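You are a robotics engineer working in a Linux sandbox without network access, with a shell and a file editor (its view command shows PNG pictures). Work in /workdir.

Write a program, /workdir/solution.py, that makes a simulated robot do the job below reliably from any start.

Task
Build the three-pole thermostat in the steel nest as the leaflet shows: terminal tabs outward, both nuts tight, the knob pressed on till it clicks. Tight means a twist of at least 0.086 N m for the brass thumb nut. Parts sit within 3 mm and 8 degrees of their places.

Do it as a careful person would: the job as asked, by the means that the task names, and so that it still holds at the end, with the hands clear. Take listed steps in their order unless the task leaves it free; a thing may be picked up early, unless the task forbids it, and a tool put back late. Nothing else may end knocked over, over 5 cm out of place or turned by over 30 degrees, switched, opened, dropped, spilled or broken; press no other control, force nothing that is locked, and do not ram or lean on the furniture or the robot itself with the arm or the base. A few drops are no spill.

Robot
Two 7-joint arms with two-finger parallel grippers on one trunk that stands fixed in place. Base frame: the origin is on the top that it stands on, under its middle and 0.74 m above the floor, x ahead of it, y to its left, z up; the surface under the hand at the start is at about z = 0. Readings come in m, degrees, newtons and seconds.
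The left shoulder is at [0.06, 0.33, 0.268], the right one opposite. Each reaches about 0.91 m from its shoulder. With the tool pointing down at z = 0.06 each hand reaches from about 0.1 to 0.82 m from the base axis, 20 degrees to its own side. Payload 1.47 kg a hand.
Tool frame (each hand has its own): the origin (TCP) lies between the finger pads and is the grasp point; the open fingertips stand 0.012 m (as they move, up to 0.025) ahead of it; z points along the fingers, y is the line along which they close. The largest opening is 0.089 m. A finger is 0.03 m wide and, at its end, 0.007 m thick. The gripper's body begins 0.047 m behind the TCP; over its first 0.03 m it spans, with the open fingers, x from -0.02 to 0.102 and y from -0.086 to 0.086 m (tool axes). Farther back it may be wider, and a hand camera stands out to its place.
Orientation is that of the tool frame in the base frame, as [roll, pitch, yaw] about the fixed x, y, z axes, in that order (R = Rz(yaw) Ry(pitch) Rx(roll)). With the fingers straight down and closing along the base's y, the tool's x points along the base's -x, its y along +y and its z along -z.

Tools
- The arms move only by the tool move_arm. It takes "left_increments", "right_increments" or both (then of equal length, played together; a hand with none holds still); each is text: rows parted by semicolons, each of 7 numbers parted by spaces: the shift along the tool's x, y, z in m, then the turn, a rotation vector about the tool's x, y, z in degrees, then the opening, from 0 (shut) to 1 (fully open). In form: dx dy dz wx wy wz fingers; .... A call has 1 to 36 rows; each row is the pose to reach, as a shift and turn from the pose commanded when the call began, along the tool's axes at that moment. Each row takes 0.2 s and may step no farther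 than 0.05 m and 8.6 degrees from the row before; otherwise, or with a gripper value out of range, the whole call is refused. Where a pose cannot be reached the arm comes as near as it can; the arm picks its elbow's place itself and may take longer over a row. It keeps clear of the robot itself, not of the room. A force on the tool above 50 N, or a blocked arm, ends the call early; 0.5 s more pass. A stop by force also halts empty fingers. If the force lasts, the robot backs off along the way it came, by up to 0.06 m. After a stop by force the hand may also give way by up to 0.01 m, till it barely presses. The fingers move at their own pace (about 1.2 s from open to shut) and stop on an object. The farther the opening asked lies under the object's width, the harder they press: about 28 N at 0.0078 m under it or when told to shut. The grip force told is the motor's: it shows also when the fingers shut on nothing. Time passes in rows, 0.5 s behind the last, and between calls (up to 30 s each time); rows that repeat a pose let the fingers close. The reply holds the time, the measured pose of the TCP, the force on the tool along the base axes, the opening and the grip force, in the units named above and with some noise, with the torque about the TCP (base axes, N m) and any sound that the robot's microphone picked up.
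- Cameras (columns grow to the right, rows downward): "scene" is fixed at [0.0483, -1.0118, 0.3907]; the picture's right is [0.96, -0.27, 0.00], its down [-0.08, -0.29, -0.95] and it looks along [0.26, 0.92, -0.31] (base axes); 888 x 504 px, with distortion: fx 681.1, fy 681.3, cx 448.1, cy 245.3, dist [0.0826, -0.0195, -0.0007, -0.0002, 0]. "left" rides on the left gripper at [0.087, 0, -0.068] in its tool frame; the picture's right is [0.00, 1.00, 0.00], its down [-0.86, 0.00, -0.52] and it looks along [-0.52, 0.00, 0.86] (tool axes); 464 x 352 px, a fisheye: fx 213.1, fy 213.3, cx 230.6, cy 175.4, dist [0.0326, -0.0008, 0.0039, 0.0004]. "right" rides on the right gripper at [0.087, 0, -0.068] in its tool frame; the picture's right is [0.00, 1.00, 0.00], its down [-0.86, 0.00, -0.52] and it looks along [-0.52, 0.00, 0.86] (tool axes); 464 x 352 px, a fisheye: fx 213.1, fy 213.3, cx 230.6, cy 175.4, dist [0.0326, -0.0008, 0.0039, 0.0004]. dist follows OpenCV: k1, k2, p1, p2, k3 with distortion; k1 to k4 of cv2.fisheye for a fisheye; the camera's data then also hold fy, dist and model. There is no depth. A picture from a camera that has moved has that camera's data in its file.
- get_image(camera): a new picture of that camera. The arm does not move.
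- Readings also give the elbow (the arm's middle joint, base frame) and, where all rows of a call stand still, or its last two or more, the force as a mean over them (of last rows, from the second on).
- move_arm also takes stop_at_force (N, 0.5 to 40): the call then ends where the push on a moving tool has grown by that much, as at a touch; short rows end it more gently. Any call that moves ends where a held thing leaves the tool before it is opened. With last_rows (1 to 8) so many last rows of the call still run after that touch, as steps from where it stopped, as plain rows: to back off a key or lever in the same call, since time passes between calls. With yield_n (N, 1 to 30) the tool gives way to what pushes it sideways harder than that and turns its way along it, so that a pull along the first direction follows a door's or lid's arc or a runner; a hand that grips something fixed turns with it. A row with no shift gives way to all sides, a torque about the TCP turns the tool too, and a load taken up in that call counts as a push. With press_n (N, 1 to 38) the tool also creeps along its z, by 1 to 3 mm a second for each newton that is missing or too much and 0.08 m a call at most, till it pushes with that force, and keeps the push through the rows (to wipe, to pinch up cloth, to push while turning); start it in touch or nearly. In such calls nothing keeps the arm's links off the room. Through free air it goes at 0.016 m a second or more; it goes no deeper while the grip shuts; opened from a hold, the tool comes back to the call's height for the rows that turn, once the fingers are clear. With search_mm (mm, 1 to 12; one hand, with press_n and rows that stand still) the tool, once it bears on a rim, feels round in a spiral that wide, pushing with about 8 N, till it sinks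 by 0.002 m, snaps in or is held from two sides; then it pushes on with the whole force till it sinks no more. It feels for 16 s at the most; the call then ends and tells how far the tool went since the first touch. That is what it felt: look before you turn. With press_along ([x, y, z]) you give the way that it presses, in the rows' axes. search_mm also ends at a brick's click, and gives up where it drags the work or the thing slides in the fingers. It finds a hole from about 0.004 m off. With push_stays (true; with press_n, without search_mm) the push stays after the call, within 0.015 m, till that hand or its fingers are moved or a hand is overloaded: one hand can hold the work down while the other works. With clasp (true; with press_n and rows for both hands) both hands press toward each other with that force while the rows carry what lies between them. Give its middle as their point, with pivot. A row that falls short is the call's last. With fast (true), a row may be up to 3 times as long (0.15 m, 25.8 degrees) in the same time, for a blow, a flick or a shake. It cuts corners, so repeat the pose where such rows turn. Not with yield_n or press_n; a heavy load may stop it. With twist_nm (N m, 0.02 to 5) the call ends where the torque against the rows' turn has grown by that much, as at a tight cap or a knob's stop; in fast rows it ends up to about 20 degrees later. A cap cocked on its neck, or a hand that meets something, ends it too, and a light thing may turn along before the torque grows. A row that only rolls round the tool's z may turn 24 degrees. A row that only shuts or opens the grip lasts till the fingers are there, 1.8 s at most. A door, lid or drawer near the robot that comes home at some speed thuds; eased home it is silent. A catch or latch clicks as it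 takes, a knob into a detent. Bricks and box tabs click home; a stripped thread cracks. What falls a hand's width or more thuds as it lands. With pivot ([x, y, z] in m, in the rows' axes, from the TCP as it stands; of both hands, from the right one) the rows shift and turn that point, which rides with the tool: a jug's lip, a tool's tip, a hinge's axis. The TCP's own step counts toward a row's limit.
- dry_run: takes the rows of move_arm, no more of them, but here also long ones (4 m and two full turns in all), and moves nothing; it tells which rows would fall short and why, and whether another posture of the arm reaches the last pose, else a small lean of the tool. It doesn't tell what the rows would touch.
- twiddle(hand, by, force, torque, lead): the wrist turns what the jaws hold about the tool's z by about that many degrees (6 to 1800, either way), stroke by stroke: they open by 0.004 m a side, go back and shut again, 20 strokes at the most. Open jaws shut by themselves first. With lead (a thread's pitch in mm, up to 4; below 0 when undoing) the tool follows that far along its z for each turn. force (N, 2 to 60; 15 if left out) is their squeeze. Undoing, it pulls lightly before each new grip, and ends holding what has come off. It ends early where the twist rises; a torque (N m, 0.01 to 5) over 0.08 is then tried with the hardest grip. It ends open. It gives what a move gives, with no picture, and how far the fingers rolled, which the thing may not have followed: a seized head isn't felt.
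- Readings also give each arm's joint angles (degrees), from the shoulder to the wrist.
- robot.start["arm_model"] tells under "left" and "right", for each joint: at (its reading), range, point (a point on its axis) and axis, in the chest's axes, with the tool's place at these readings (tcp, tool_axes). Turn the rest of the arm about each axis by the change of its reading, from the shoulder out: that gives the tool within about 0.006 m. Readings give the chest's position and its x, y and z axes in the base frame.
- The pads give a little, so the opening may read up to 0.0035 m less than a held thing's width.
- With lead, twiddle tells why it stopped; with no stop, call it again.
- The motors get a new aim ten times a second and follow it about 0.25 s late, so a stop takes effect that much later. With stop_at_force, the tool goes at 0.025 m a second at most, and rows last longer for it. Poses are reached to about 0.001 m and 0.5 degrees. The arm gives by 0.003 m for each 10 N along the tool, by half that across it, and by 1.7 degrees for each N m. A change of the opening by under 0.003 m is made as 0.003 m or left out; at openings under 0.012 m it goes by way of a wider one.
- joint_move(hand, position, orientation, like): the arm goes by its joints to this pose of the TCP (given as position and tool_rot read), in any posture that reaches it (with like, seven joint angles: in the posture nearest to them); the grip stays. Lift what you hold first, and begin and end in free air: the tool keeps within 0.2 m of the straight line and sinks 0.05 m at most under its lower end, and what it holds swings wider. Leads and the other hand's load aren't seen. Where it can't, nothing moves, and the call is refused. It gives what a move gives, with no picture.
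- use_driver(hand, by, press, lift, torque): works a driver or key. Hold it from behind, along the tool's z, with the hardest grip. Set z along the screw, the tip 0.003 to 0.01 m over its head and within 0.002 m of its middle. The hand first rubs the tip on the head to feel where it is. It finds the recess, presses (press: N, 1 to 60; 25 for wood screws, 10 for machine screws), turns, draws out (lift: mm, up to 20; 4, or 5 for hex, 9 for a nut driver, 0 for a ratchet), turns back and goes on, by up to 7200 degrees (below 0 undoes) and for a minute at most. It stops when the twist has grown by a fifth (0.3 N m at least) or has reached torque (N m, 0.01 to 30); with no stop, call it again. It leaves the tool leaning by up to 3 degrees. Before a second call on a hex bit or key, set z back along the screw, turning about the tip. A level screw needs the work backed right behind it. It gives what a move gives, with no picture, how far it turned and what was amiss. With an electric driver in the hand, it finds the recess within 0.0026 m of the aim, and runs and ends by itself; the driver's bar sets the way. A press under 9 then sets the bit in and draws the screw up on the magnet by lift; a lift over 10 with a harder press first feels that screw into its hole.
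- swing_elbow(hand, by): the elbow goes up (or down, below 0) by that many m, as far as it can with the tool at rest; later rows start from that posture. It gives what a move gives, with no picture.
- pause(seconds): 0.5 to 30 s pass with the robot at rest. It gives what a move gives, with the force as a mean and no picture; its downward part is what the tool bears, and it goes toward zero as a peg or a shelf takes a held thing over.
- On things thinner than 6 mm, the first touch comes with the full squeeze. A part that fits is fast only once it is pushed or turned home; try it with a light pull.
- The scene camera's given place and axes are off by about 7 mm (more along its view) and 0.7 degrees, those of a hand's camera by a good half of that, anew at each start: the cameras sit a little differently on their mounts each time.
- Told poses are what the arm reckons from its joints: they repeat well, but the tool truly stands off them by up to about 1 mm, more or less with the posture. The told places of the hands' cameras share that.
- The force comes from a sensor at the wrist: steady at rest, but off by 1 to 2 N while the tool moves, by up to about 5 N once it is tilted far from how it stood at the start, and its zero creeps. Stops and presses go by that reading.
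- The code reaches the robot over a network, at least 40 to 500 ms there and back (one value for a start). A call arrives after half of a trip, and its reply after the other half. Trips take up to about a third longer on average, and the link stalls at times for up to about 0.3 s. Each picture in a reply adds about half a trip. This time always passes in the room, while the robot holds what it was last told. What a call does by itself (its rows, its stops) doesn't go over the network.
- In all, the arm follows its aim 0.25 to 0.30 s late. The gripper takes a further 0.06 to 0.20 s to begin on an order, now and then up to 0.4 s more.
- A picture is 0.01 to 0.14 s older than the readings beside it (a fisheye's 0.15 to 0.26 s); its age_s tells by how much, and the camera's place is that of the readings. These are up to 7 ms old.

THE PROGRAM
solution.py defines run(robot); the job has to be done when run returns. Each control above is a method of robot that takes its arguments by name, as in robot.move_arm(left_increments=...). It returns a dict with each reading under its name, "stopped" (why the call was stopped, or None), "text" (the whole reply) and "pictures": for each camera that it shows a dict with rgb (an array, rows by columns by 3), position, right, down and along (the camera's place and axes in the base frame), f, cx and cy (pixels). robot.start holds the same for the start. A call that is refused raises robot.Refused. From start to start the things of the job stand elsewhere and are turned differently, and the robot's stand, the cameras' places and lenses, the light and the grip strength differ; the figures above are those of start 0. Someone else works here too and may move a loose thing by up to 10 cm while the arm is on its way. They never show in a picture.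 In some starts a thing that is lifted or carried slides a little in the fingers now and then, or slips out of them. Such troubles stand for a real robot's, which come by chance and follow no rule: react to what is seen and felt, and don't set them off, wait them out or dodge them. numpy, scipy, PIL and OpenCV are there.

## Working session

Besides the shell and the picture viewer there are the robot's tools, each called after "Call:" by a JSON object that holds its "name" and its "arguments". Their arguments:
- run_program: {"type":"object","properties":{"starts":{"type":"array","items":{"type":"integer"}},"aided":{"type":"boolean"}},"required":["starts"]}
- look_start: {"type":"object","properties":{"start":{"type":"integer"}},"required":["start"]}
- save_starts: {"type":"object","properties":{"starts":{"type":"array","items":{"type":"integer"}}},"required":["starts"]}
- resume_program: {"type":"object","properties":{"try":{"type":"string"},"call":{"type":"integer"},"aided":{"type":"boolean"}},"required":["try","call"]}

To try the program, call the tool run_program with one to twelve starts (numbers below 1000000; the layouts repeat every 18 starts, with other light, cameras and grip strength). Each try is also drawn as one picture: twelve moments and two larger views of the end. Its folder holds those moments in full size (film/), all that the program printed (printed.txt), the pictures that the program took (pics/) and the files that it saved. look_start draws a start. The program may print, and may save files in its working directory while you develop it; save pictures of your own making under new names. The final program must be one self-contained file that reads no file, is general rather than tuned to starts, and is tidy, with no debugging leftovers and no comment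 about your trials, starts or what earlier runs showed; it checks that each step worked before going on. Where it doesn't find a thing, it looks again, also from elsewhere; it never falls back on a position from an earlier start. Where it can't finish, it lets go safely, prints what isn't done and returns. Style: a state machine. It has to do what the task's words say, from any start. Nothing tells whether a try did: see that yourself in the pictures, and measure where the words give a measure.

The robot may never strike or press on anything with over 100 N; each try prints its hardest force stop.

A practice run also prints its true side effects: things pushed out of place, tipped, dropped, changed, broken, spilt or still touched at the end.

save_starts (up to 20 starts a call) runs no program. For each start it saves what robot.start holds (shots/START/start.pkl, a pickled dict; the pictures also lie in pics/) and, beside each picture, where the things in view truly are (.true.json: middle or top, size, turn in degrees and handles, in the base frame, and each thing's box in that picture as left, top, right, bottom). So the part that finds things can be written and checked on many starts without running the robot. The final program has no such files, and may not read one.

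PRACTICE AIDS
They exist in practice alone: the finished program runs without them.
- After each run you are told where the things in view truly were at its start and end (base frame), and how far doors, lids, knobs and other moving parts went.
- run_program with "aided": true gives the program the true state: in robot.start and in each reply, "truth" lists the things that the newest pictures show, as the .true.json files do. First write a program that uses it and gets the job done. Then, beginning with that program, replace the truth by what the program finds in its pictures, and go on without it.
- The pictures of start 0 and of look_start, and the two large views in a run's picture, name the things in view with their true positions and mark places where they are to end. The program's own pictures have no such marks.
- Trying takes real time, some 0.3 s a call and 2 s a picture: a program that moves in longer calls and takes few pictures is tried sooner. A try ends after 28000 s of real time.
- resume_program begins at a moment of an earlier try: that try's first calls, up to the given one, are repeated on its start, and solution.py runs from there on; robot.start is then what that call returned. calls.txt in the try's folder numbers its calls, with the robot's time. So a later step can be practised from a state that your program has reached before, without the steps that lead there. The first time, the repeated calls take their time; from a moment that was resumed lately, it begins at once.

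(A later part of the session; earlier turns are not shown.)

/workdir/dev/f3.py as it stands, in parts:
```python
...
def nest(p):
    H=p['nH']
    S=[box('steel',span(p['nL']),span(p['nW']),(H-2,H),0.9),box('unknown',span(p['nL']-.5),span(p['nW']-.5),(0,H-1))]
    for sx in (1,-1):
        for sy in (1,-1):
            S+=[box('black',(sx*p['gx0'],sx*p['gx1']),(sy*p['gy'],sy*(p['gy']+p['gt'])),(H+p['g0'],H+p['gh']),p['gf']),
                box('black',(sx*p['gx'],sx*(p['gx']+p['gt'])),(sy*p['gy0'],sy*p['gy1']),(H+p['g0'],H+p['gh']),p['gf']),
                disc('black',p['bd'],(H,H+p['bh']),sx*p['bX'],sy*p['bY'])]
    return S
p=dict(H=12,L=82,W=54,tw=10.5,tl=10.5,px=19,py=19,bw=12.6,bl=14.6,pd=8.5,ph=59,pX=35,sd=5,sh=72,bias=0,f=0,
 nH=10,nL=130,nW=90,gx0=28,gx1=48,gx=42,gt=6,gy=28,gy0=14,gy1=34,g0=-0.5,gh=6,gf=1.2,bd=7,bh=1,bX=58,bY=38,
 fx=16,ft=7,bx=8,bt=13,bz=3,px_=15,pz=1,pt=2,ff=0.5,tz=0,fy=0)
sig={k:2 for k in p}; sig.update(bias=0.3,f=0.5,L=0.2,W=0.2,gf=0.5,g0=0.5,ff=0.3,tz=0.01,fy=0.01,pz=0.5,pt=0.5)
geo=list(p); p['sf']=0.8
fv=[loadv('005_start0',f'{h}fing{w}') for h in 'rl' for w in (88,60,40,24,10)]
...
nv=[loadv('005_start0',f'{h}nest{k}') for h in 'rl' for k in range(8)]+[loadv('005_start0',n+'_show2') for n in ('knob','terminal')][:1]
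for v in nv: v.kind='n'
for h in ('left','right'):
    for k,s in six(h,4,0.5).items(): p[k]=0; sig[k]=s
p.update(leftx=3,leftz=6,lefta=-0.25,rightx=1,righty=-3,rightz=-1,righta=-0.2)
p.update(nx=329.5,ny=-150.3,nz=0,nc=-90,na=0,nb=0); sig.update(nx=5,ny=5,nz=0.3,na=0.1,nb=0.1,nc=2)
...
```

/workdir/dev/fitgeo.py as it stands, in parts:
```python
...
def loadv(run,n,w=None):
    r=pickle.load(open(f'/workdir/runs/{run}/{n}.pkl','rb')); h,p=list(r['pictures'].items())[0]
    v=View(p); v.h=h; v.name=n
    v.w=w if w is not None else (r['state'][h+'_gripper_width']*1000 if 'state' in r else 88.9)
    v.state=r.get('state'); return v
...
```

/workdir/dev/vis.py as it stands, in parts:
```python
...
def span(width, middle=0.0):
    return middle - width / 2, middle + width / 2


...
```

View /tmp/a.png

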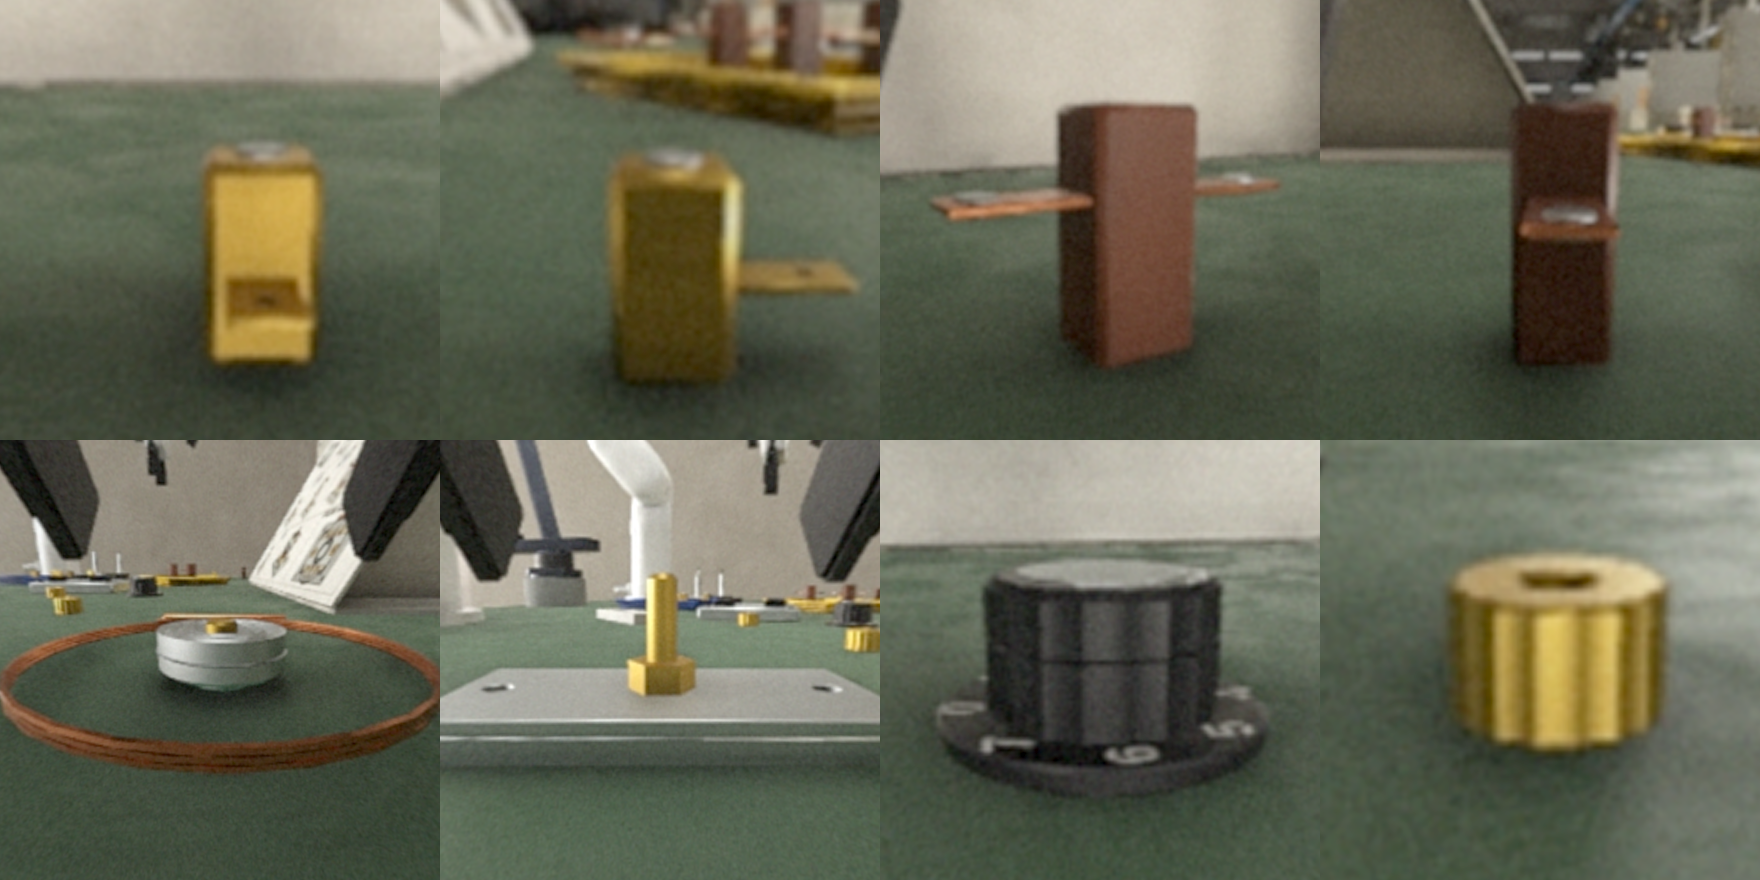

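```bash
cd /workdir/dev; python3 - <<'EOF'
s=open('f3.py').read()
s=s.replace("H=12,L=82","H=15,L=82").replace("ph=59","ph=61").replace("nH=10,nL=130,nW=90,gx0=28,gx1=48,gx=42,gt=6,gy=28,gy0=14,gy1=34,g0=-0.5,gh=6,gf=1.2,bd=7,bh=1,bX=58,bY=38","nH=12,nL=128,nW=89.2,gx0=27.5,gx1=47.5,gx=41.5,gt=6,gy=27.5,gy0=13.5,gy1=33.5,g0=0,gh=7,gf=1.4,bd=7,bh=1,bX=57,bY=37")
s=s.replace("fx=16,ft=7,bx=8,bt=13,bz=3,px_=15,pz=1,pt=2","fx=16,ft=7,bx=8,bt=14,bz=10,px_=15,pz=1,pt=1.5")
s=s.replace("geo=list(p)","sig.update(H=0.1,nH=0.1,tz=0.5,fy=0.2,f=1e-4); geo=list(p)")
s=s.replace("for v in nv: v.kind","import os\nnv+=[loadv('006_start0',f'{h}tilt{k}') for h in 'rl' for k in range(7) if os.path.exists(f'/workdir/runs/006_start0/{h}tilt{k}.pkl')]\nfor v in nv: v.kind")
s=s.replace("leftx=3,leftz=6,lefta=-0.25,rightx=1,righty=-3,rightz=-1,righta=-0.2","leftx=3,leftz=6,lefty=1,lefta=-0.2,rightx=1,righty=-1.5,rightz=-1.5,righta=0")
s=s.replace("(H-2,H),0.9),box('unknown',span(p['nL']-.5),span(p['nW']-.5),(0,H-1))","(H-2,H),0.9),box('unknown',span(p['nL']-.1),span(p['nW']-.1),(0,H-1))")
open('f3.py','w').write(s)
EOF
time python3 f3.py | cut -c1-1800
```

```text
leftx=3.08(0.03) lefty=0.95(0.03) leftz=6.26(0.02) lefta=-0.19(0.01) leftb=0.15(0.01) leftc=-0.04(0.01) rightx=0.55(0.04) righty=-1.93(0.04) rightz=-1.23(0.02) righta=-0.06(0.01) rightb=0.01(0.02) rightc=-0.25(0.01) nx=329.66(0.01) ny=-150.23(0.01) nz=0.04(0.02) na=0.03(0.01) nb=0.19(0.02) nc=-89.95(0.01) ox=222.00(0.02) oy=232.84(0.02) oz=0.34(0.04) oa=0.02(0.04) ob=0.06(0.03) oc=-124.24(0.02)
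  res 0.79/165 0.60/150 0.56/181 0.48/183 0.42/179 0.72/176 0.54/162 0.53/196 0.48/200 0.45/176 0.33/705 0.40/541 0.40/560 0.33/553 0.44/616 0.44/598 0.76/597 0.53/598 0.80/601 0.80/739 0.42/593 0.61/732 0.47/663 0.50/611 0.52/616 0.42/611 0.55/628 0.72/706 0.64/754 0.64/781 0.54/615 0.45/215 0.34/475 0.55/406 0.46/471 0.29/472 0.59/557 0.64/401 0.55/498 0.46/586 0.49/430 0.56/495 0.45/498 0.41/586
H=14.99(0.10) L=81.92(0.13) W=53.96(0.09) tw=10.67(0.07) tl=10.68(0.07) px=18.94(0.04) py=18.94(0.04) bw=12.69(0.08) bl=14.61(0.08) pd=8.49(0.05) ph=60.57(0.23) pX=34.82(0.08) sd=4.93(0.12) sh=71.15(0.25) bias=0.10(0.03) f=0.00(0.00) nH=11.99(0.10) nL=127.82(0.18) nW=89.05(0.13) gx0=27.45(0.05) gx1=47.58(0.07) gx=41.37(0.06) gt=6.18(0.05) gy=27.30(0.05) gy0=13.43(0.04) gy1=33.47(0.06) g0=-0.11(0.05) gh=7.14(0.06) gf=1.45(0.08) bd=7.04(0.05) bh=1.00(0.07) bX=56.92(0.08) bY=36.91(0.05) fx=16.48(0.20) ft=7.14(0.06) bx=8.78(0.21) bt=13.97(0.07) bz=9.57(0.19) px_=14.14(0.06) pz=-0.76(0.15) pt=1.54(0.12) ff=0.23(0.27) tz=-1.99(0.25) fy=-0.04(0.03) leftx=3.24(0.06) lefty=0.67(0.12) leftz=6.53(0.21) lefta=-0.25(0.02) leftb=0.03(0.03) leftc=0.03(0.03) rightx=0.73(0.07) righty=-1.69(0.13) rightz=-0.99(0.22) righta=0.02(0.02) rightb=-0.01(0.03) rightc=-0.09(0.03) nx=329.64(0.08) ny=-150.24(0.08) nz=-0.08(0.19) na=-0.03(0.02) nb=0.23(0.02) nc=-90.06(0.03) ox=221.99(0.18) oy=232.81(0.18) oz=0.18(0.24) oa=-0.04(0.04) ob=0.04(0.04) oc=-124.33(0.04)
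  res 0.26/159 0.15/148 0.17/190 0.19/193 0.20/188 0.25/177 0.23/161 0.18/205 0.24/206 0.25/183 0.27/702 0.28/537 0.25/558 0.27/551 0.36/616 0.36/595 0.35/595 0.34/595 0.27/601 0.38/736 0.24/591 0.41/730 0.40/663 0.36/605 0.39/619 0.32/607 0.31/628 0.36/780 0.40/753 0.42/780 0.30/617 0.44/215 0.19/472 0.24/402 0.28/468 0.25/470 0.29/555 0.29/400 0.26/499 0.42/584 0.28/427 0.32/495 0.28/496 0.28/586
body0 [ 0.21  0.02 -0.13]; body1 [-0.15 -0.06 -0.08]; body2 [-0.1   0.25  0.  ]; body3 [ 0.09 -0.13 -0.2 ]; body_pre [-0.05 -0.09  0.13]; rnest0 [-0.43 -0.19 -0.2 ]; rnest1 [-1.01 -0.16 -0.3 ]; rnest2 [-0.59 -0.26 -0.3 ]; rnest3 [-0.82 -0.22 -0.38]; rnest4 [-0.9  -0.14 -0.23]; rnest5 [-0.46 -0.19 -0.02]; rnest6 [-0.5  -0.11 -0.11]; rnest7 [-0.46 -0.23 -0.03]; lnest0 [ 0.54  0.1  -0.  ]; lnest1 [0.46 0.29 0.12]; lnest2 [0.3  0.19 0.02]; lnest3 [ 0.41 -0.23  0.06]; lnest4 [ 0.89 -0.01 -0.03]; lnest5 [0.76 0.22 0.24]; lnest6 [0.37 0.18 0.18]; lnest7 [ 0.39  0.16 -0.11]; knob_show2 [-0.16  0.14  0.31]; rtilt0 [-0.47  0.03 -0.13]; rtilt2 [-0.59  0.13  0.25]; rtilt3 [-0.37  0.21  0.02]; rtilt4 [-0.01 -0.33 -0.04]; rtilt5 [-0.23 -0.63 -0.25]; rtilt6 [-0.69 -0.12  0.07]; ltilt0 [0.78 0.11 0.12]; ltilt1 [0.44 0.23 0.16]; ltilt2 [0.75 0.18 0.44]; ltilt3 [0.65 0.37 0.17]; ltilt4 [0.55 0.01 0.02]; ltilt5 [ 0.4   0.25 -0.27]; 
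real	1m42.204s
user	1m40.242s
sys	0m0.536s
```

```bash
cd /workdir; ls; ls dev; ls runs; cat dev/kin.py
```

```text
dev
pics
runs
shots
solution.py
start0
base.py
base2.py
cal0.pkl
f1.py
f2.py
f3.py
fitgeo.py
geo.py
kin.py
mont.py
nest.pkl
vis.py
002_start3
003_start0
004_start0
005_start0
006_start0
import numpy as np
from scipy.spatial.transform import Rotation

X, Y, Z = np.eye(3)


def unit(v):
    return v / (np.linalg.norm(v, axis=-1, keepdims=True) + 1e-12)


def dot(a, b):
    return np.sum(a * b, axis=-1)


def wrap(degrees, period=360.0):
    return (degrees + period / 2) % period - period / 2


def rot(axis, degrees):
    """Rotation matrices about one axis, for one angle or an array of them."""
    k = np.cross(np.eye(3), axis)
    a = np.radians(degrees)[..., None, None]
    return np.eye(3) + np.sin(a) * k + (1 - np.cos(a)) * (k @ k)


def angle_about(axis, start, end):
    return np.degrees(np.arctan2(dot(np.cross(start, end), axis), dot(start, end)))


def frame(position=(0, 0, 0), yaw=0.0, rotation=None):
    T = np.eye(4)
    T[:3, :3] = rot(Z, yaw) if rotation is None else rotation
    T[:3, 3] = position
    return T


def inv(T):
    return frame(-T[:3, :3].T @ T[:3, 3], rotation=T[:3, :3].T)


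def apply(T, points):
    return np.asarray(points, float) @ T[:3, :3].T + T[:3, 3]


def from_twist(v):
    return frame(v[:3], rotation=Rotation.from_rotvec(v[3:], degrees=True).as_matrix())


def to_twist(T):
    return np.r_[T[:3, 3], Rotation.from_matrix(T[:3, :3]).as_rotvec(degrees=True)]


def yaw_of(T):
    return np.degrees(np.arctan2(T[1, 0] - T[0, 1], T[0, 0] + T[1, 1]))


def tilt_of(T):
    return np.degrees(np.arccos(np.clip(T[2, 2], -1, 1)))


def raised(T, height):
    return frame((0, 0, height)) @ T


def pointing_down(position, yaw, lean=0.0):
    """Tool pose with the camera on the side 'yaw'; a lean swings the fingertips to that side."""
    return frame(position, rotation=rot(Z, yaw) @ rot(X, 180.0) @ rot(Y, lean))


class Chain:
    """Forward and inverse kinematics of one arm."""

    def __init__(self, model, chest):
        self.limits = np.array(model["range"], float)
        self.axes = np.array(model["axis"], float)
        self.points = np.array(model["point"], float) * 1000 + chest
        self.tool = frame(np.array(model["tcp"]) * 1000 + chest, rotation=np.array(model["tool_axes"]).T)
        links = self.links(-np.array(model["at"], float))
        self.axes = np.round([T[:3, :3] @ a for T, a in zip(links, self.axes)])
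        self.points = np.array([apply(T, p) for T, p in zip(links, self.points)])
        self.tool = links[6] @ self.tool
        self.tool[:3, :3] = np.round(self.tool[:3, :3])
        self.shoulder = self.points[0]

    def links(self, q):
        """The motion of each link for joint angles q (one set or many)."""
        q = np.asarray(q, float)
        T, result = np.eye(4), []
        for j in range(7):
            step = np.zeros(q.shape[:-1] + (4, 4))
            step[..., :3, :3] = rot(self.axes[j], q[..., j])
            step[..., :3, 3] = self.points[j] - step[..., :3, :3] @ self.points[j]
            step[..., 3, 3] = 1
            T = T @ step
            result.append(T)
        return result

    def forward(self, q):
        return self.links(q)[6] @ self.tool

    def postures(self, T, rolls):
        """All joint sets that reach T with the last joint at one of the given angles."""
        a, S, E, W, F = self.axes, self.shoulder, self.points[3], self.points[4], self.points[6]
        G = T @ inv(self.tool)
        back = rot(a[6], -rolls)
        R6 = G[:3, :3] @ back
        reach = apply(G, F + back @ (W - F)) - S
        u, v = S - E, W - E
        cos_bend = (u @ u + v @ v - dot(reach, reach)) / (2 * np.linalg.norm(u) * np.linalg.norm(v))
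        bend = np.degrees(np.arccos(np.clip(cos_bend, -1, 1)))
        folded = angle_about(a[3], u, v)
        q4 = np.sign(angle_about(a[3], u, rot(a[3], 90.0) @ v)) * bend - folded
        q4 = wrap(q4 - 90) + 90
        R4 = rot(a[3], q4)
        e1 = unit(R4 @ v - u)
        e3 = np.cross(e1, a[3])
        forearm, pitch_axis, g1 = R4 @ a[4], R6 @ a[5], unit(reach)
        across = pitch_axis - dot(pitch_axis, g1)[:, None] * g1
        cos_swivel = -dot(forearm, e1) * dot(g1, pitch_axis) / (dot(forearm, e3) * np.linalg.norm(across, axis=1) + 1e-9)
        valid = (abs(cos_bend) < 1) & (abs(cos_swivel) < 1)
        sin_swivel = np.sqrt(np.clip(1 - cos_swivel ** 2, 0, 1))
        found = []
        for side in (1, -1):
            g3 = cos_swivel[:, None] * unit(across) + side * sin_swivel[:, None] * np.cross(g1, unit(across))
            Rs = np.stack([g1, np.cross(g3, g1), g3], -1) @ np.stack([e1, np.cross(e3, e1), e3], -2)
            M = np.swapaxes(Rs @ R4, 1, 2) @ R6
            q5 = angle_about(a[4], a[5], M @ a[5])
            q6 = -angle_about(a[5], a[4], a[4] @ M)
            for flip in (1, -1):
                q1 = np.degrees(np.arctan2(flip * Rs[:, 1, 2], flip * Rs[:, 0, 2])) * a[0, 2]
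                q2 = flip * np.degrees(np.arccos(np.clip(Rs[:, 2, 2], -1, 1))) * a[1, 1]
                q3 = np.degrees(np.arctan2(flip * Rs[:, 2, 1], -flip * Rs[:, 2, 0])) * a[2, 2]
                found.append(np.stack([q1, q2, q3, q4, q5, q6, rolls], -1)[valid])
        q = np.concatenate(found)
        return q[np.all((q > self.limits[:, 0] + 3) & (q < self.limits[:, 1] - 3), axis=1)]
```

```bash
cd /workdir; cat dev/vis.py; cat dev/fitgeo.py
```

```text
from kin import *
import cv2
from collections import namedtuple

COLOURS = {
    "mat": (55, 80, 52), "steel": (160, 160, 158), "black": (28, 28, 28), "hole": (30, 26, 22),
    "ceramic": (175, 162, 135), "brass": (160, 122, 35), "copper": (165, 85, 45), "brown": (72, 40, 30),
    "silver": (180, 180, 180), "blue": (32, 55, 130), "yellow": (150, 112, 16), "paper": (215, 208, 190),
    "finger": (30, 30, 30), "unknown": (100, 100, 100),
}
MATERIALS = list(COLOURS)
PALETTE = np.array([COLOURS[m] for m in MATERIALS], float)
MAT, UNKNOWN = MATERIALS.index("mat"), MATERIALS.index("unknown")

GAMMA=[1.6]
Solid = namedtuple("Solid", "shape pose half material fillet")


def box(material, x, y, z, fillet=0.0):
    """A box from its three (low, high) ranges."""
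    ranges = np.array([x, y, z], float)
    return Solid("box", frame(ranges.mean(1)), abs(ranges[:, 1] - ranges[:, 0]) / 2, MATERIALS.index(material), fillet)


def rod(material, diameter, start, end, fillet=0.0):
    start, end = np.array(start, float), np.array(end, float)
    turn = Rotation.align_vectors([unit(end - start)], [Z])[0].as_matrix()
    half = np.array([diameter, diameter, np.linalg.norm(end - start)]) / 2
    return Solid("rod", frame((start + end) / 2, rotation=turn), half, MATERIALS.index(material), fillet)


def disc(material, diameter, z, x=0.0, y=0.0, fillet=0.0):
    half = np.array([diameter, diameter, z[1] - z[0]]) / 2
    return Solid("rod", frame((x, y, (z[0] + z[1]) / 2)), half, MATERIALS.index(material), fillet)


def ring(material, diameter, wire, centre):
    half = np.array([diameter + wire, diameter + wire, wire]) / 2
    return Solid("ring", frame(centre), half, MATERIALS.index(material), wire / 2)


def span(width, middle=0.0):
    return middle - width / 2, middle + width / 2


def placed(solids, T):
    return [s._replace(pose=T @ s.pose) for s in solids]


def distance_to(solid, eye, rays):
    """How far each ray from the eye goes to the solid; infinite where it misses."""
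    R, h = solid.pose[:3, :3], solid.half
    o, d = (eye - solid.pose[:3, 3]) @ R, rays @ R + 1e-12
    if solid.shape == "ring":
        far = -o[2] / d[:, 2]
        radial = unit((o + far[:, None] * d) * (1, 1, 0))
        normal = unit(np.cross(np.cross(Z, radial), d))
        miss = abs(dot(radial * (h[0] - h[2]) - o, normal))
        return np.where((miss < h[2]) & (far > 0), far - h[2], np.inf)
    a, b = (-h - o) / d, (h - o) / d
    near, far = np.minimum(a, b), np.maximum(a, b)
    if solid.shape == "rod":
        flat = dot(d[:, :2], d[:, :2])
        middle = -(d[:, :2] @ o[:2]) / flat
        square = middle ** 2 - (o[:2] @ o[:2] - h[0] ** 2) / flat
        root = np.where(square > 0, np.sqrt(abs(square)), -np.inf)
        near[:, 0], far[:, 0] = middle - root, middle + root
    near, far = near.max(1), far.min(1)
    return np.where((near < far) & (near > 0), near, np.inf)


def cast(solids, eye, rays):
    """Distance, material and solid number of what each ray meets first (the bench top if nothing else)."""
    depth = np.where(rays[:, 2] < -1e-3, (-3.0 - eye[2]) / np.minimum(rays[:, 2], -1e-3), 1e5)
    material = np.where(depth < 1500, MAT, UNKNOWN)
    number = np.full(len(rays), -1)
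    for i, solid in enumerate(solids):
        to_middle = solid.pose[:3, 3] - eye
        chosen = np.flatnonzero((rays @ to_middle) ** 2 > to_middle @ to_middle - solid.half @ solid.half)
        if len(chosen):
            d = distance_to(solid, eye, rays[chosen])
            nearer = d < depth[chosen]
            chosen = chosen[nearer]
            depth[chosen], material[chosen], number[chosen] = d[nearer], solid.material, i
    return depth, material, number


def silhouette(solid, eye, spacing):
    """Points of the solid's outline as seen from the eye, and their outward normals."""
    R = solid.pose[:3, :3]
    o, h = (eye - solid.pose[:3, 3]) @ R, np.maximum(solid.half - solid.fillet, 0)

    def along(half):
        n = max(1, int(round(2 * half / spacing)))
        return ((np.arange(n) + 0.5) / n * 2 - 1)[:, None] * half

    pieces = []
    if solid.shape == "box":
        for k in range(3):
            i, j, e = (k + 1) % 3, (k + 2) % 3, np.eye(3)
            for si in (1, -1):
                for sj in (1, -1):
                    if (si * o[i] > h[i]) != (sj * o[j] > h[j]) and h[k] > 0.3:
                        points = si * h[i] * e[i] + sj * h[j] * e[j] + along(h[k]) * e[k]
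                        pieces.append((points, e[k], si * e[i] + sj * e[j]))
    else:
        angles = along(np.pi * h[0])[:, 0] / h[0]
        radial = np.stack([np.cos(angles), np.sin(angles), 0 * angles], -1)
        for side in (1, -1):
            if solid.shape == "ring":
                tangents = np.cross(Z, radial)
                pieces.append((radial * h[0], tangents, side * np.cross(tangents, radial * h[0] - o)))
                continue
            rim = radial[(side * o[2] > h[2]) != (radial @ o > h[0])]
            pieces.append((rim * h[0] + side * h[2] * Z, np.cross(Z, rim), rim + side * Z))
            if np.hypot(o[0], o[1]) > 1.2 * h[0] and h[2] > 0.3:
                angle = np.arctan2(o[1], o[0]) + side * np.arccos(h[0] / np.hypot(o[0], o[1]))
                out = np.array([np.cos(angle), np.sin(angle), 0])
                pieces.append((out * h[0] + along(h[2]) * Z, Z, out))
    points, normals = [np.zeros((0, 3))], [np.zeros((0, 3))]
    for p, tangent, outward in pieces:
        n = unit(np.cross(tangent, p - o))
        n *= np.sign(dot(n, outward))[:, None]
        points.append(p + solid.fillet * n)
        normals.append(n)
    return apply(solid.pose, np.concatenate(points)), np.concatenate(normals) @ R.T


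class View:
    """A picture with its camera's lens and pose."""

    def __init__(self, picture):
        self.rgb = np.asarray(picture["rgb"], np.float32)
        self.focal = np.array([picture["f"], picture.get("fy", picture["f"])], float)
        self.centre = np.array([picture["cx"], picture["cy"]], float)
        self.fisheye = picture.get("model") == "fisheye"
        self.dist = np.r_[np.array(picture.get("dist", []), float), np.zeros(5)]
        u, _, vt = np.linalg.svd(np.array([picture["right"], picture["down"], picture["along"]], float).T)
        self.told = frame(np.array(picture["position"], float) * 1000, rotation=u @ vt)
        self.pose = self.told
        self.fingers = []

    @property
    def eye(self):
        return self.pose[:3, 3]

    def project(self, points):
        """Pixels of the points, and which of them lie in the picture."""
        q, d = (points - self.eye) @ self.pose[:3, :3], self.dist
        radius = np.hypot(q[..., 0], q[..., 1]) + 1e-9
        angle = np.arctan2(radius, q[..., 2])
        if self.fisheye:
            t = angle ** 2
            plane = q[..., :2] * (angle * (1 + t * (d[0] + t * (d[1] + t * (d[2] + t * d[3])))) / radius)[..., None]
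        else:
            x, y = q[..., 0] / np.maximum(q[..., 2], 1), q[..., 1] / np.maximum(q[..., 2], 1)
            t = x * x + y * y
            k = 1 + t * (d[0] + t * (d[1] + t * d[4]))
            plane = np.stack([x * k + 2 * d[2] * x * y + d[3] * (t + 2 * x * x),
                              y * k + d[2] * (t + 2 * y * y) + 2 * d[3] * x * y], -1)
        pixels = plane * self.focal + self.centre
        inside = np.all((pixels > 1) & (pixels < np.array(self.rgb.shape[1::-1]) - 2), axis=-1)
        return pixels, inside & (angle < (1.05 if self.fisheye else 0.8))

    def sample(self, points):
        """Colours at a two-dimensional array of points, and which of them lie in the picture."""
        pixels, inside = self.project(points)
        return cv2.remap(self.rgb, pixels.astype(np.float32), None, cv2.INTER_LINEAR), inside


Edges = namedtuple("Edges", "point normal pixel step solid")


def visible_edges(view, solids, others=(), spacing=2.0):
    """Outline points of the solids that the view shows between two unlike materials."""
    eye, scene = view.eye, list(solids) + list(others) + view.fingers
    pixel = np.linalg.norm(solids[0].pose[:3, 3] - eye) / view.focal[0]
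    pieces = [silhouette(s, eye, spacing * pixel) for s in solids]
    point, normal = (np.concatenate([p[k] for p in pieces]) for k in (0, 1))
    number = np.concatenate([np.full(len(p[0]), i) for i, p in enumerate(pieces)])
    own = np.array([s.material for s in solids])[number]
    slack = np.array([0.42 * s.fillet * (s.shape != "ring") for s in solids])[number]
    size = np.linalg.norm(point - eye, axis=1) / view.focal[0]
    offsets = np.stack([-1.5 * size, -0.4 * size, 0.4 * size + slack, 2.0 * size + slack])
    probes = point + offsets[..., None] * normal
    depth, material, _ = (a.reshape(4, -1) for a in cast(scene, eye, unit(probes - eye).reshape(-1, 3)))
    reach = size * view.focal[0]
    keep = (material[0] == own) & (material[1] == own) & (material[2] == material[3]) & (material[2] != own)
    keep &= (depth[2] > reach - 2.5 - 3 * size) & (depth[1] < reach + 6) & (material[2] != UNKNOWN) & (own != UNKNOWN)
    keep &= view.project(probes[3])[1] & view.project(probes[0])[1]
    step = PALETTE[material[2]] - PALETTE[own]
    keep &= np.linalg.norm(step, axis=1) > 20
    return Edges(point[keep], normal[keep], size[keep], step[keep], number[keep])


def measure(view, edges, reach):
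    """For each edge point: how many pixels outward the picture has that edge, and how clearly."""
    if not len(edges.point):
        return np.zeros(0), np.zeros(0)
    offsets = np.arange(-reach - 3, reach + 3.1, 0.5)
    line = edges.point[:, None] + offsets[:, None] * (edges.normal * edges.pixel[:, None])[:, None]
    sideways = (np.cross(edges.normal, unit(edges.point - view.eye)) * edges.pixel[:, None])[:, None]
    profile = sum(view.sample(line + k * sideways)[0] for k in (-1, 0, 1)) / 3
    x = np.arange(-4, 5) * 0.5
    kernel = x * np.exp(-x ** 2 / (2 * 0.7 ** 2))
    kernel = (kernel / (kernel @ x))[None].astype(np.float32)
    slope = cv2.filter2D(profile, -1, kernel)[:, 5:-5]
    sharp = np.linalg.norm(cv2.filter2D((profile / 255) ** GAMMA[0], -1, kernel)[:, 5:-5], axis=-1)
    offsets, level = offsets[5:-5], profile[:, 5:-5].mean(-1)
    strength = np.linalg.norm(slope, axis=-1)
    agreement = dot(unit(stretch_hue(slope)), unit(stretch_hue(edges.step))[:, None])
    clarity = strength / (8 + 0.08 * level) * np.clip(0.6 + 0.8 * agreement, 0, 1)
    score = np.sqrt(clarity) * np.exp(-0.5 * (offsets / (0.8 * reach)) ** 2)
    peak = (strength[:, 1:-1] >= strength[:, :-2]) & (strength[:, 1:-1] > strength[:, 2:])
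    rows, best = np.arange(len(score)), 1 + np.argmax(score[:, 1:-1] * peak, axis=1)
    weight = np.clip(clarity[rows, best] - 0.2, 0, 1) * peak[rows, best - 1]
    near = np.clip(best[:, None] + np.arange(-1, 2), 1, len(offsets) - 2)
    best = near[rows, np.argmax(sharp[rows[:, None], near], axis=1)]
    left, middle, right = (sharp[rows, best + k] for k in (-1, 0, 1))
    shift = np.clip(0.5 * (left - right) / np.minimum(left - 2 * middle + right, -1e-9), -1, 1)
    return offsets[best] + 0.5 * shift, weight


def stretch_hue(colours):
    return 3 * colours - 2 * colours.mean(-1, keepdims=True)
from vis import *
import pickle
np.set_printoptions(precision=2,suppress=True,linewidth=170)
MOUNT=frame((87,0,-68),rotation=np.array([[0,1,0],[-0.8567,0,-0.5158],[-0.5158,0,0.8567]]).T)
def tip(w): return -30.04+np.sqrt(55**2-(w/2-9)**2)
def fingers(w,p=None,mat='finger'):
    p=p or dict(fx=15,ft=7,bx=8,bt=13,bz=3,tz=0,fy=0)
    t=tip(w)+p['tz']; out=[]
    for s in (1,-1):
        y=w/2+p['fy']
        out+=[box(mat,span(2*p['fx']),(s*y,s*(y+p['ft'])),(t-38,t),0.5),box(mat,span(2*p['bx']),(s*(y+4),s*(y+p['bt'])),(t-40,t-p['bz']),0.5)]
    return out
def blockers(w):
    t=tip(w)
    return [box('unknown',span(34),(s*(w/2-(5 if w>60 else 0)),s*(w/2+45)),(-60,t-33)) for s in (1,-1)]+[box('unknown',(-40,38),span(150),(-150,-47))]
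def loadv(run,n,w=None):
    r=pickle.load(open(f'/workdir/runs/{run}/{n}.pkl','rb')); h,p=list(r['pictures'].items())[0]
    v=View(p); v.h=h; v.name=n
    v.w=w if w is not None else (r['state'][h+'_gripper_width']*1000 if 'state' in r else 88.9)
    v.state=r.get('state'); return v
def draw(v,E,s=None,wt=None,zoom=5,n=None):
    px,_=v.project(E.point)
    lo=np.maximum(px.min(0)-8,0); hi=px.max(0)+8; 
    if n: zoom=n/max(hi-lo); c=(lo+hi)/2; lo=c-n/zoom/2; size=(n,n)
    else: size=tuple(int(x) for x in (hi-lo)*zoom)
    im=cv2.warpAffine(v.rgb,np.array([[1/zoom,0,lo[0]],[0,1/zoom,lo[1]]]),size,flags=cv2.INTER_CUBIC|cv2.WARP_INVERSE_MAP)
    im=(255*(im.clip(0,255)/255)**0.7).astype(np.uint8)
    for i,a in enumerate((px-lo)*zoom):
        good=s is None or (abs(s[i])<0.8 and wt[i]>0.15)
        cv2.circle(im,(int(a[0]*16),int(a[1]*16)),20,(0,255,255) if good else (255,0,0),-1,cv2.LINE_AA,4)
    return im
def setcam(v,c):
    v.pose=v.told@from_twist(c); v.tool=v.told@inv(MOUNT)
def solve(params,sig,views,build,reaches=(8,6,4,3,3,2,2,2),verbose=True):
    """build(params,view)->(solids,others,camtwist)"""
    keys=list(sig); p0=dict(params)
    for reach in reaches:
        Js=[];rs=[];ws=[];out=[]
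        for v in views:
            S,O,c=build(params,v); setcam(v,c)
            E=visible_edges(v,S,O); s,w=measure(v,E,reach); out.append((E,s,w))
            if not len(s): continue
            fil=np.array([x.fillet for x in S])[E.solid]
            Ts=np.array([x.pose for x in S])[E.solid]; H=np.array([np.maximum(x.half-x.fillet,1e-6) for x in S])[E.solid]
            u=np.einsum('nji,nj->ni',Ts[:,:3,:3],E.point-fil[:,None]*E.normal-Ts[:,:3,3])/H
            u=np.clip(u,-1,1)
            J=np.zeros((len(s),len(keys))); pose0=v.pose
            for k,key in enumerate(keys):
                q=dict(params); q[key]+=0.01
                if key=='f':
                    cam=apply(inv(pose0),E.point); rad=unit(cam*(1,1,0)); th=np.arccos(unit(cam)[:,2]); d=np.cross(np.cross(Z,rad),unit(cam))@pose0[:3,:3].T
                    J[:,k]=dot(d,E.normal)*th*v.focal[0]/100; continue
                S2,_,c2=build(q,v)
                T2=np.array([x.pose for x in S2])[E.solid]; H2=np.array([np.maximum(x.half-x.fillet,1e-6) for x in S2])[E.solid]; f2=np.array([x.fillet for x in S2])[E.solid]
                P2=np.einsum('nij,nj->ni',T2[:,:3,:3],u*H2)+T2[:,:3,3]+f2[:,None]*E.normal
                P1=np.einsum('nij,nj->ni',Ts[:,:3,:3],u*H)+Ts[:,:3,3]+fil[:,None]*E.normal
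                P2=apply(pose0@inv(v.told@from_twist(c2)),P2)
                J[:,k]=dot(P2-P1,E.normal)/E.pixel/0.01
                if key=='bias': J[:,k]=-np.sign(E.step.sum(1))
            r=s+params.get('bias',0)*np.sign(E.step.sum(1))
            Js.append(J);rs.append(r);ws.append(w)
        J=np.vstack(Js);r=np.concatenate(rs);w=np.concatenate(ws)
        pr=np.array([1/sig[k]**2 for k in keys]); off=np.array([p0[k]-params[k] for k in keys]); d=np.zeros(len(keys))
        for it in range(8):
            e=r-J@d; W=w/(1+(e/(0.2*reach))**2)/0.6**2
            A=J.T@(J*W[:,None])+np.diag(pr); d=np.linalg.solve(A,J.T@(W*r)+pr*off)
        for k,key in enumerate(keys):
            params[key]+=d[k]
            if key=='f':
                for v in views: v.focal=v.focal*(1+d[k]/100)
    sd=np.sqrt(np.diag(np.linalg.inv(A)))
    if verbose:
        print(' '.join('%s=%.2f(%.2f)'%(k,params[k],s) for k,s in zip(keys,sd) if not k.startswith('_')))
        print('  res',' '.join('%.2f/%d'%(np.sqrt(np.sum(w*np.minimum(s*s,1))/max(w.sum(),1e-6)),len(s)) for E,s,w in out))
    return out
def tw(p,pre): return np.array([p.get(pre+k,0.) for k in ('x','y','z','a','b','c')])
def six(pre,st,sr): return {pre+k:s for k,s in zip('xyzabc',[st]*3+[sr]*3)}
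def show(views,out,path,n=560,w=3):
    from mont import grid,save
    save(path,grid([draw(v,*o,n=n) for v,o in zip(views,out) if len(o[1])],w))
```

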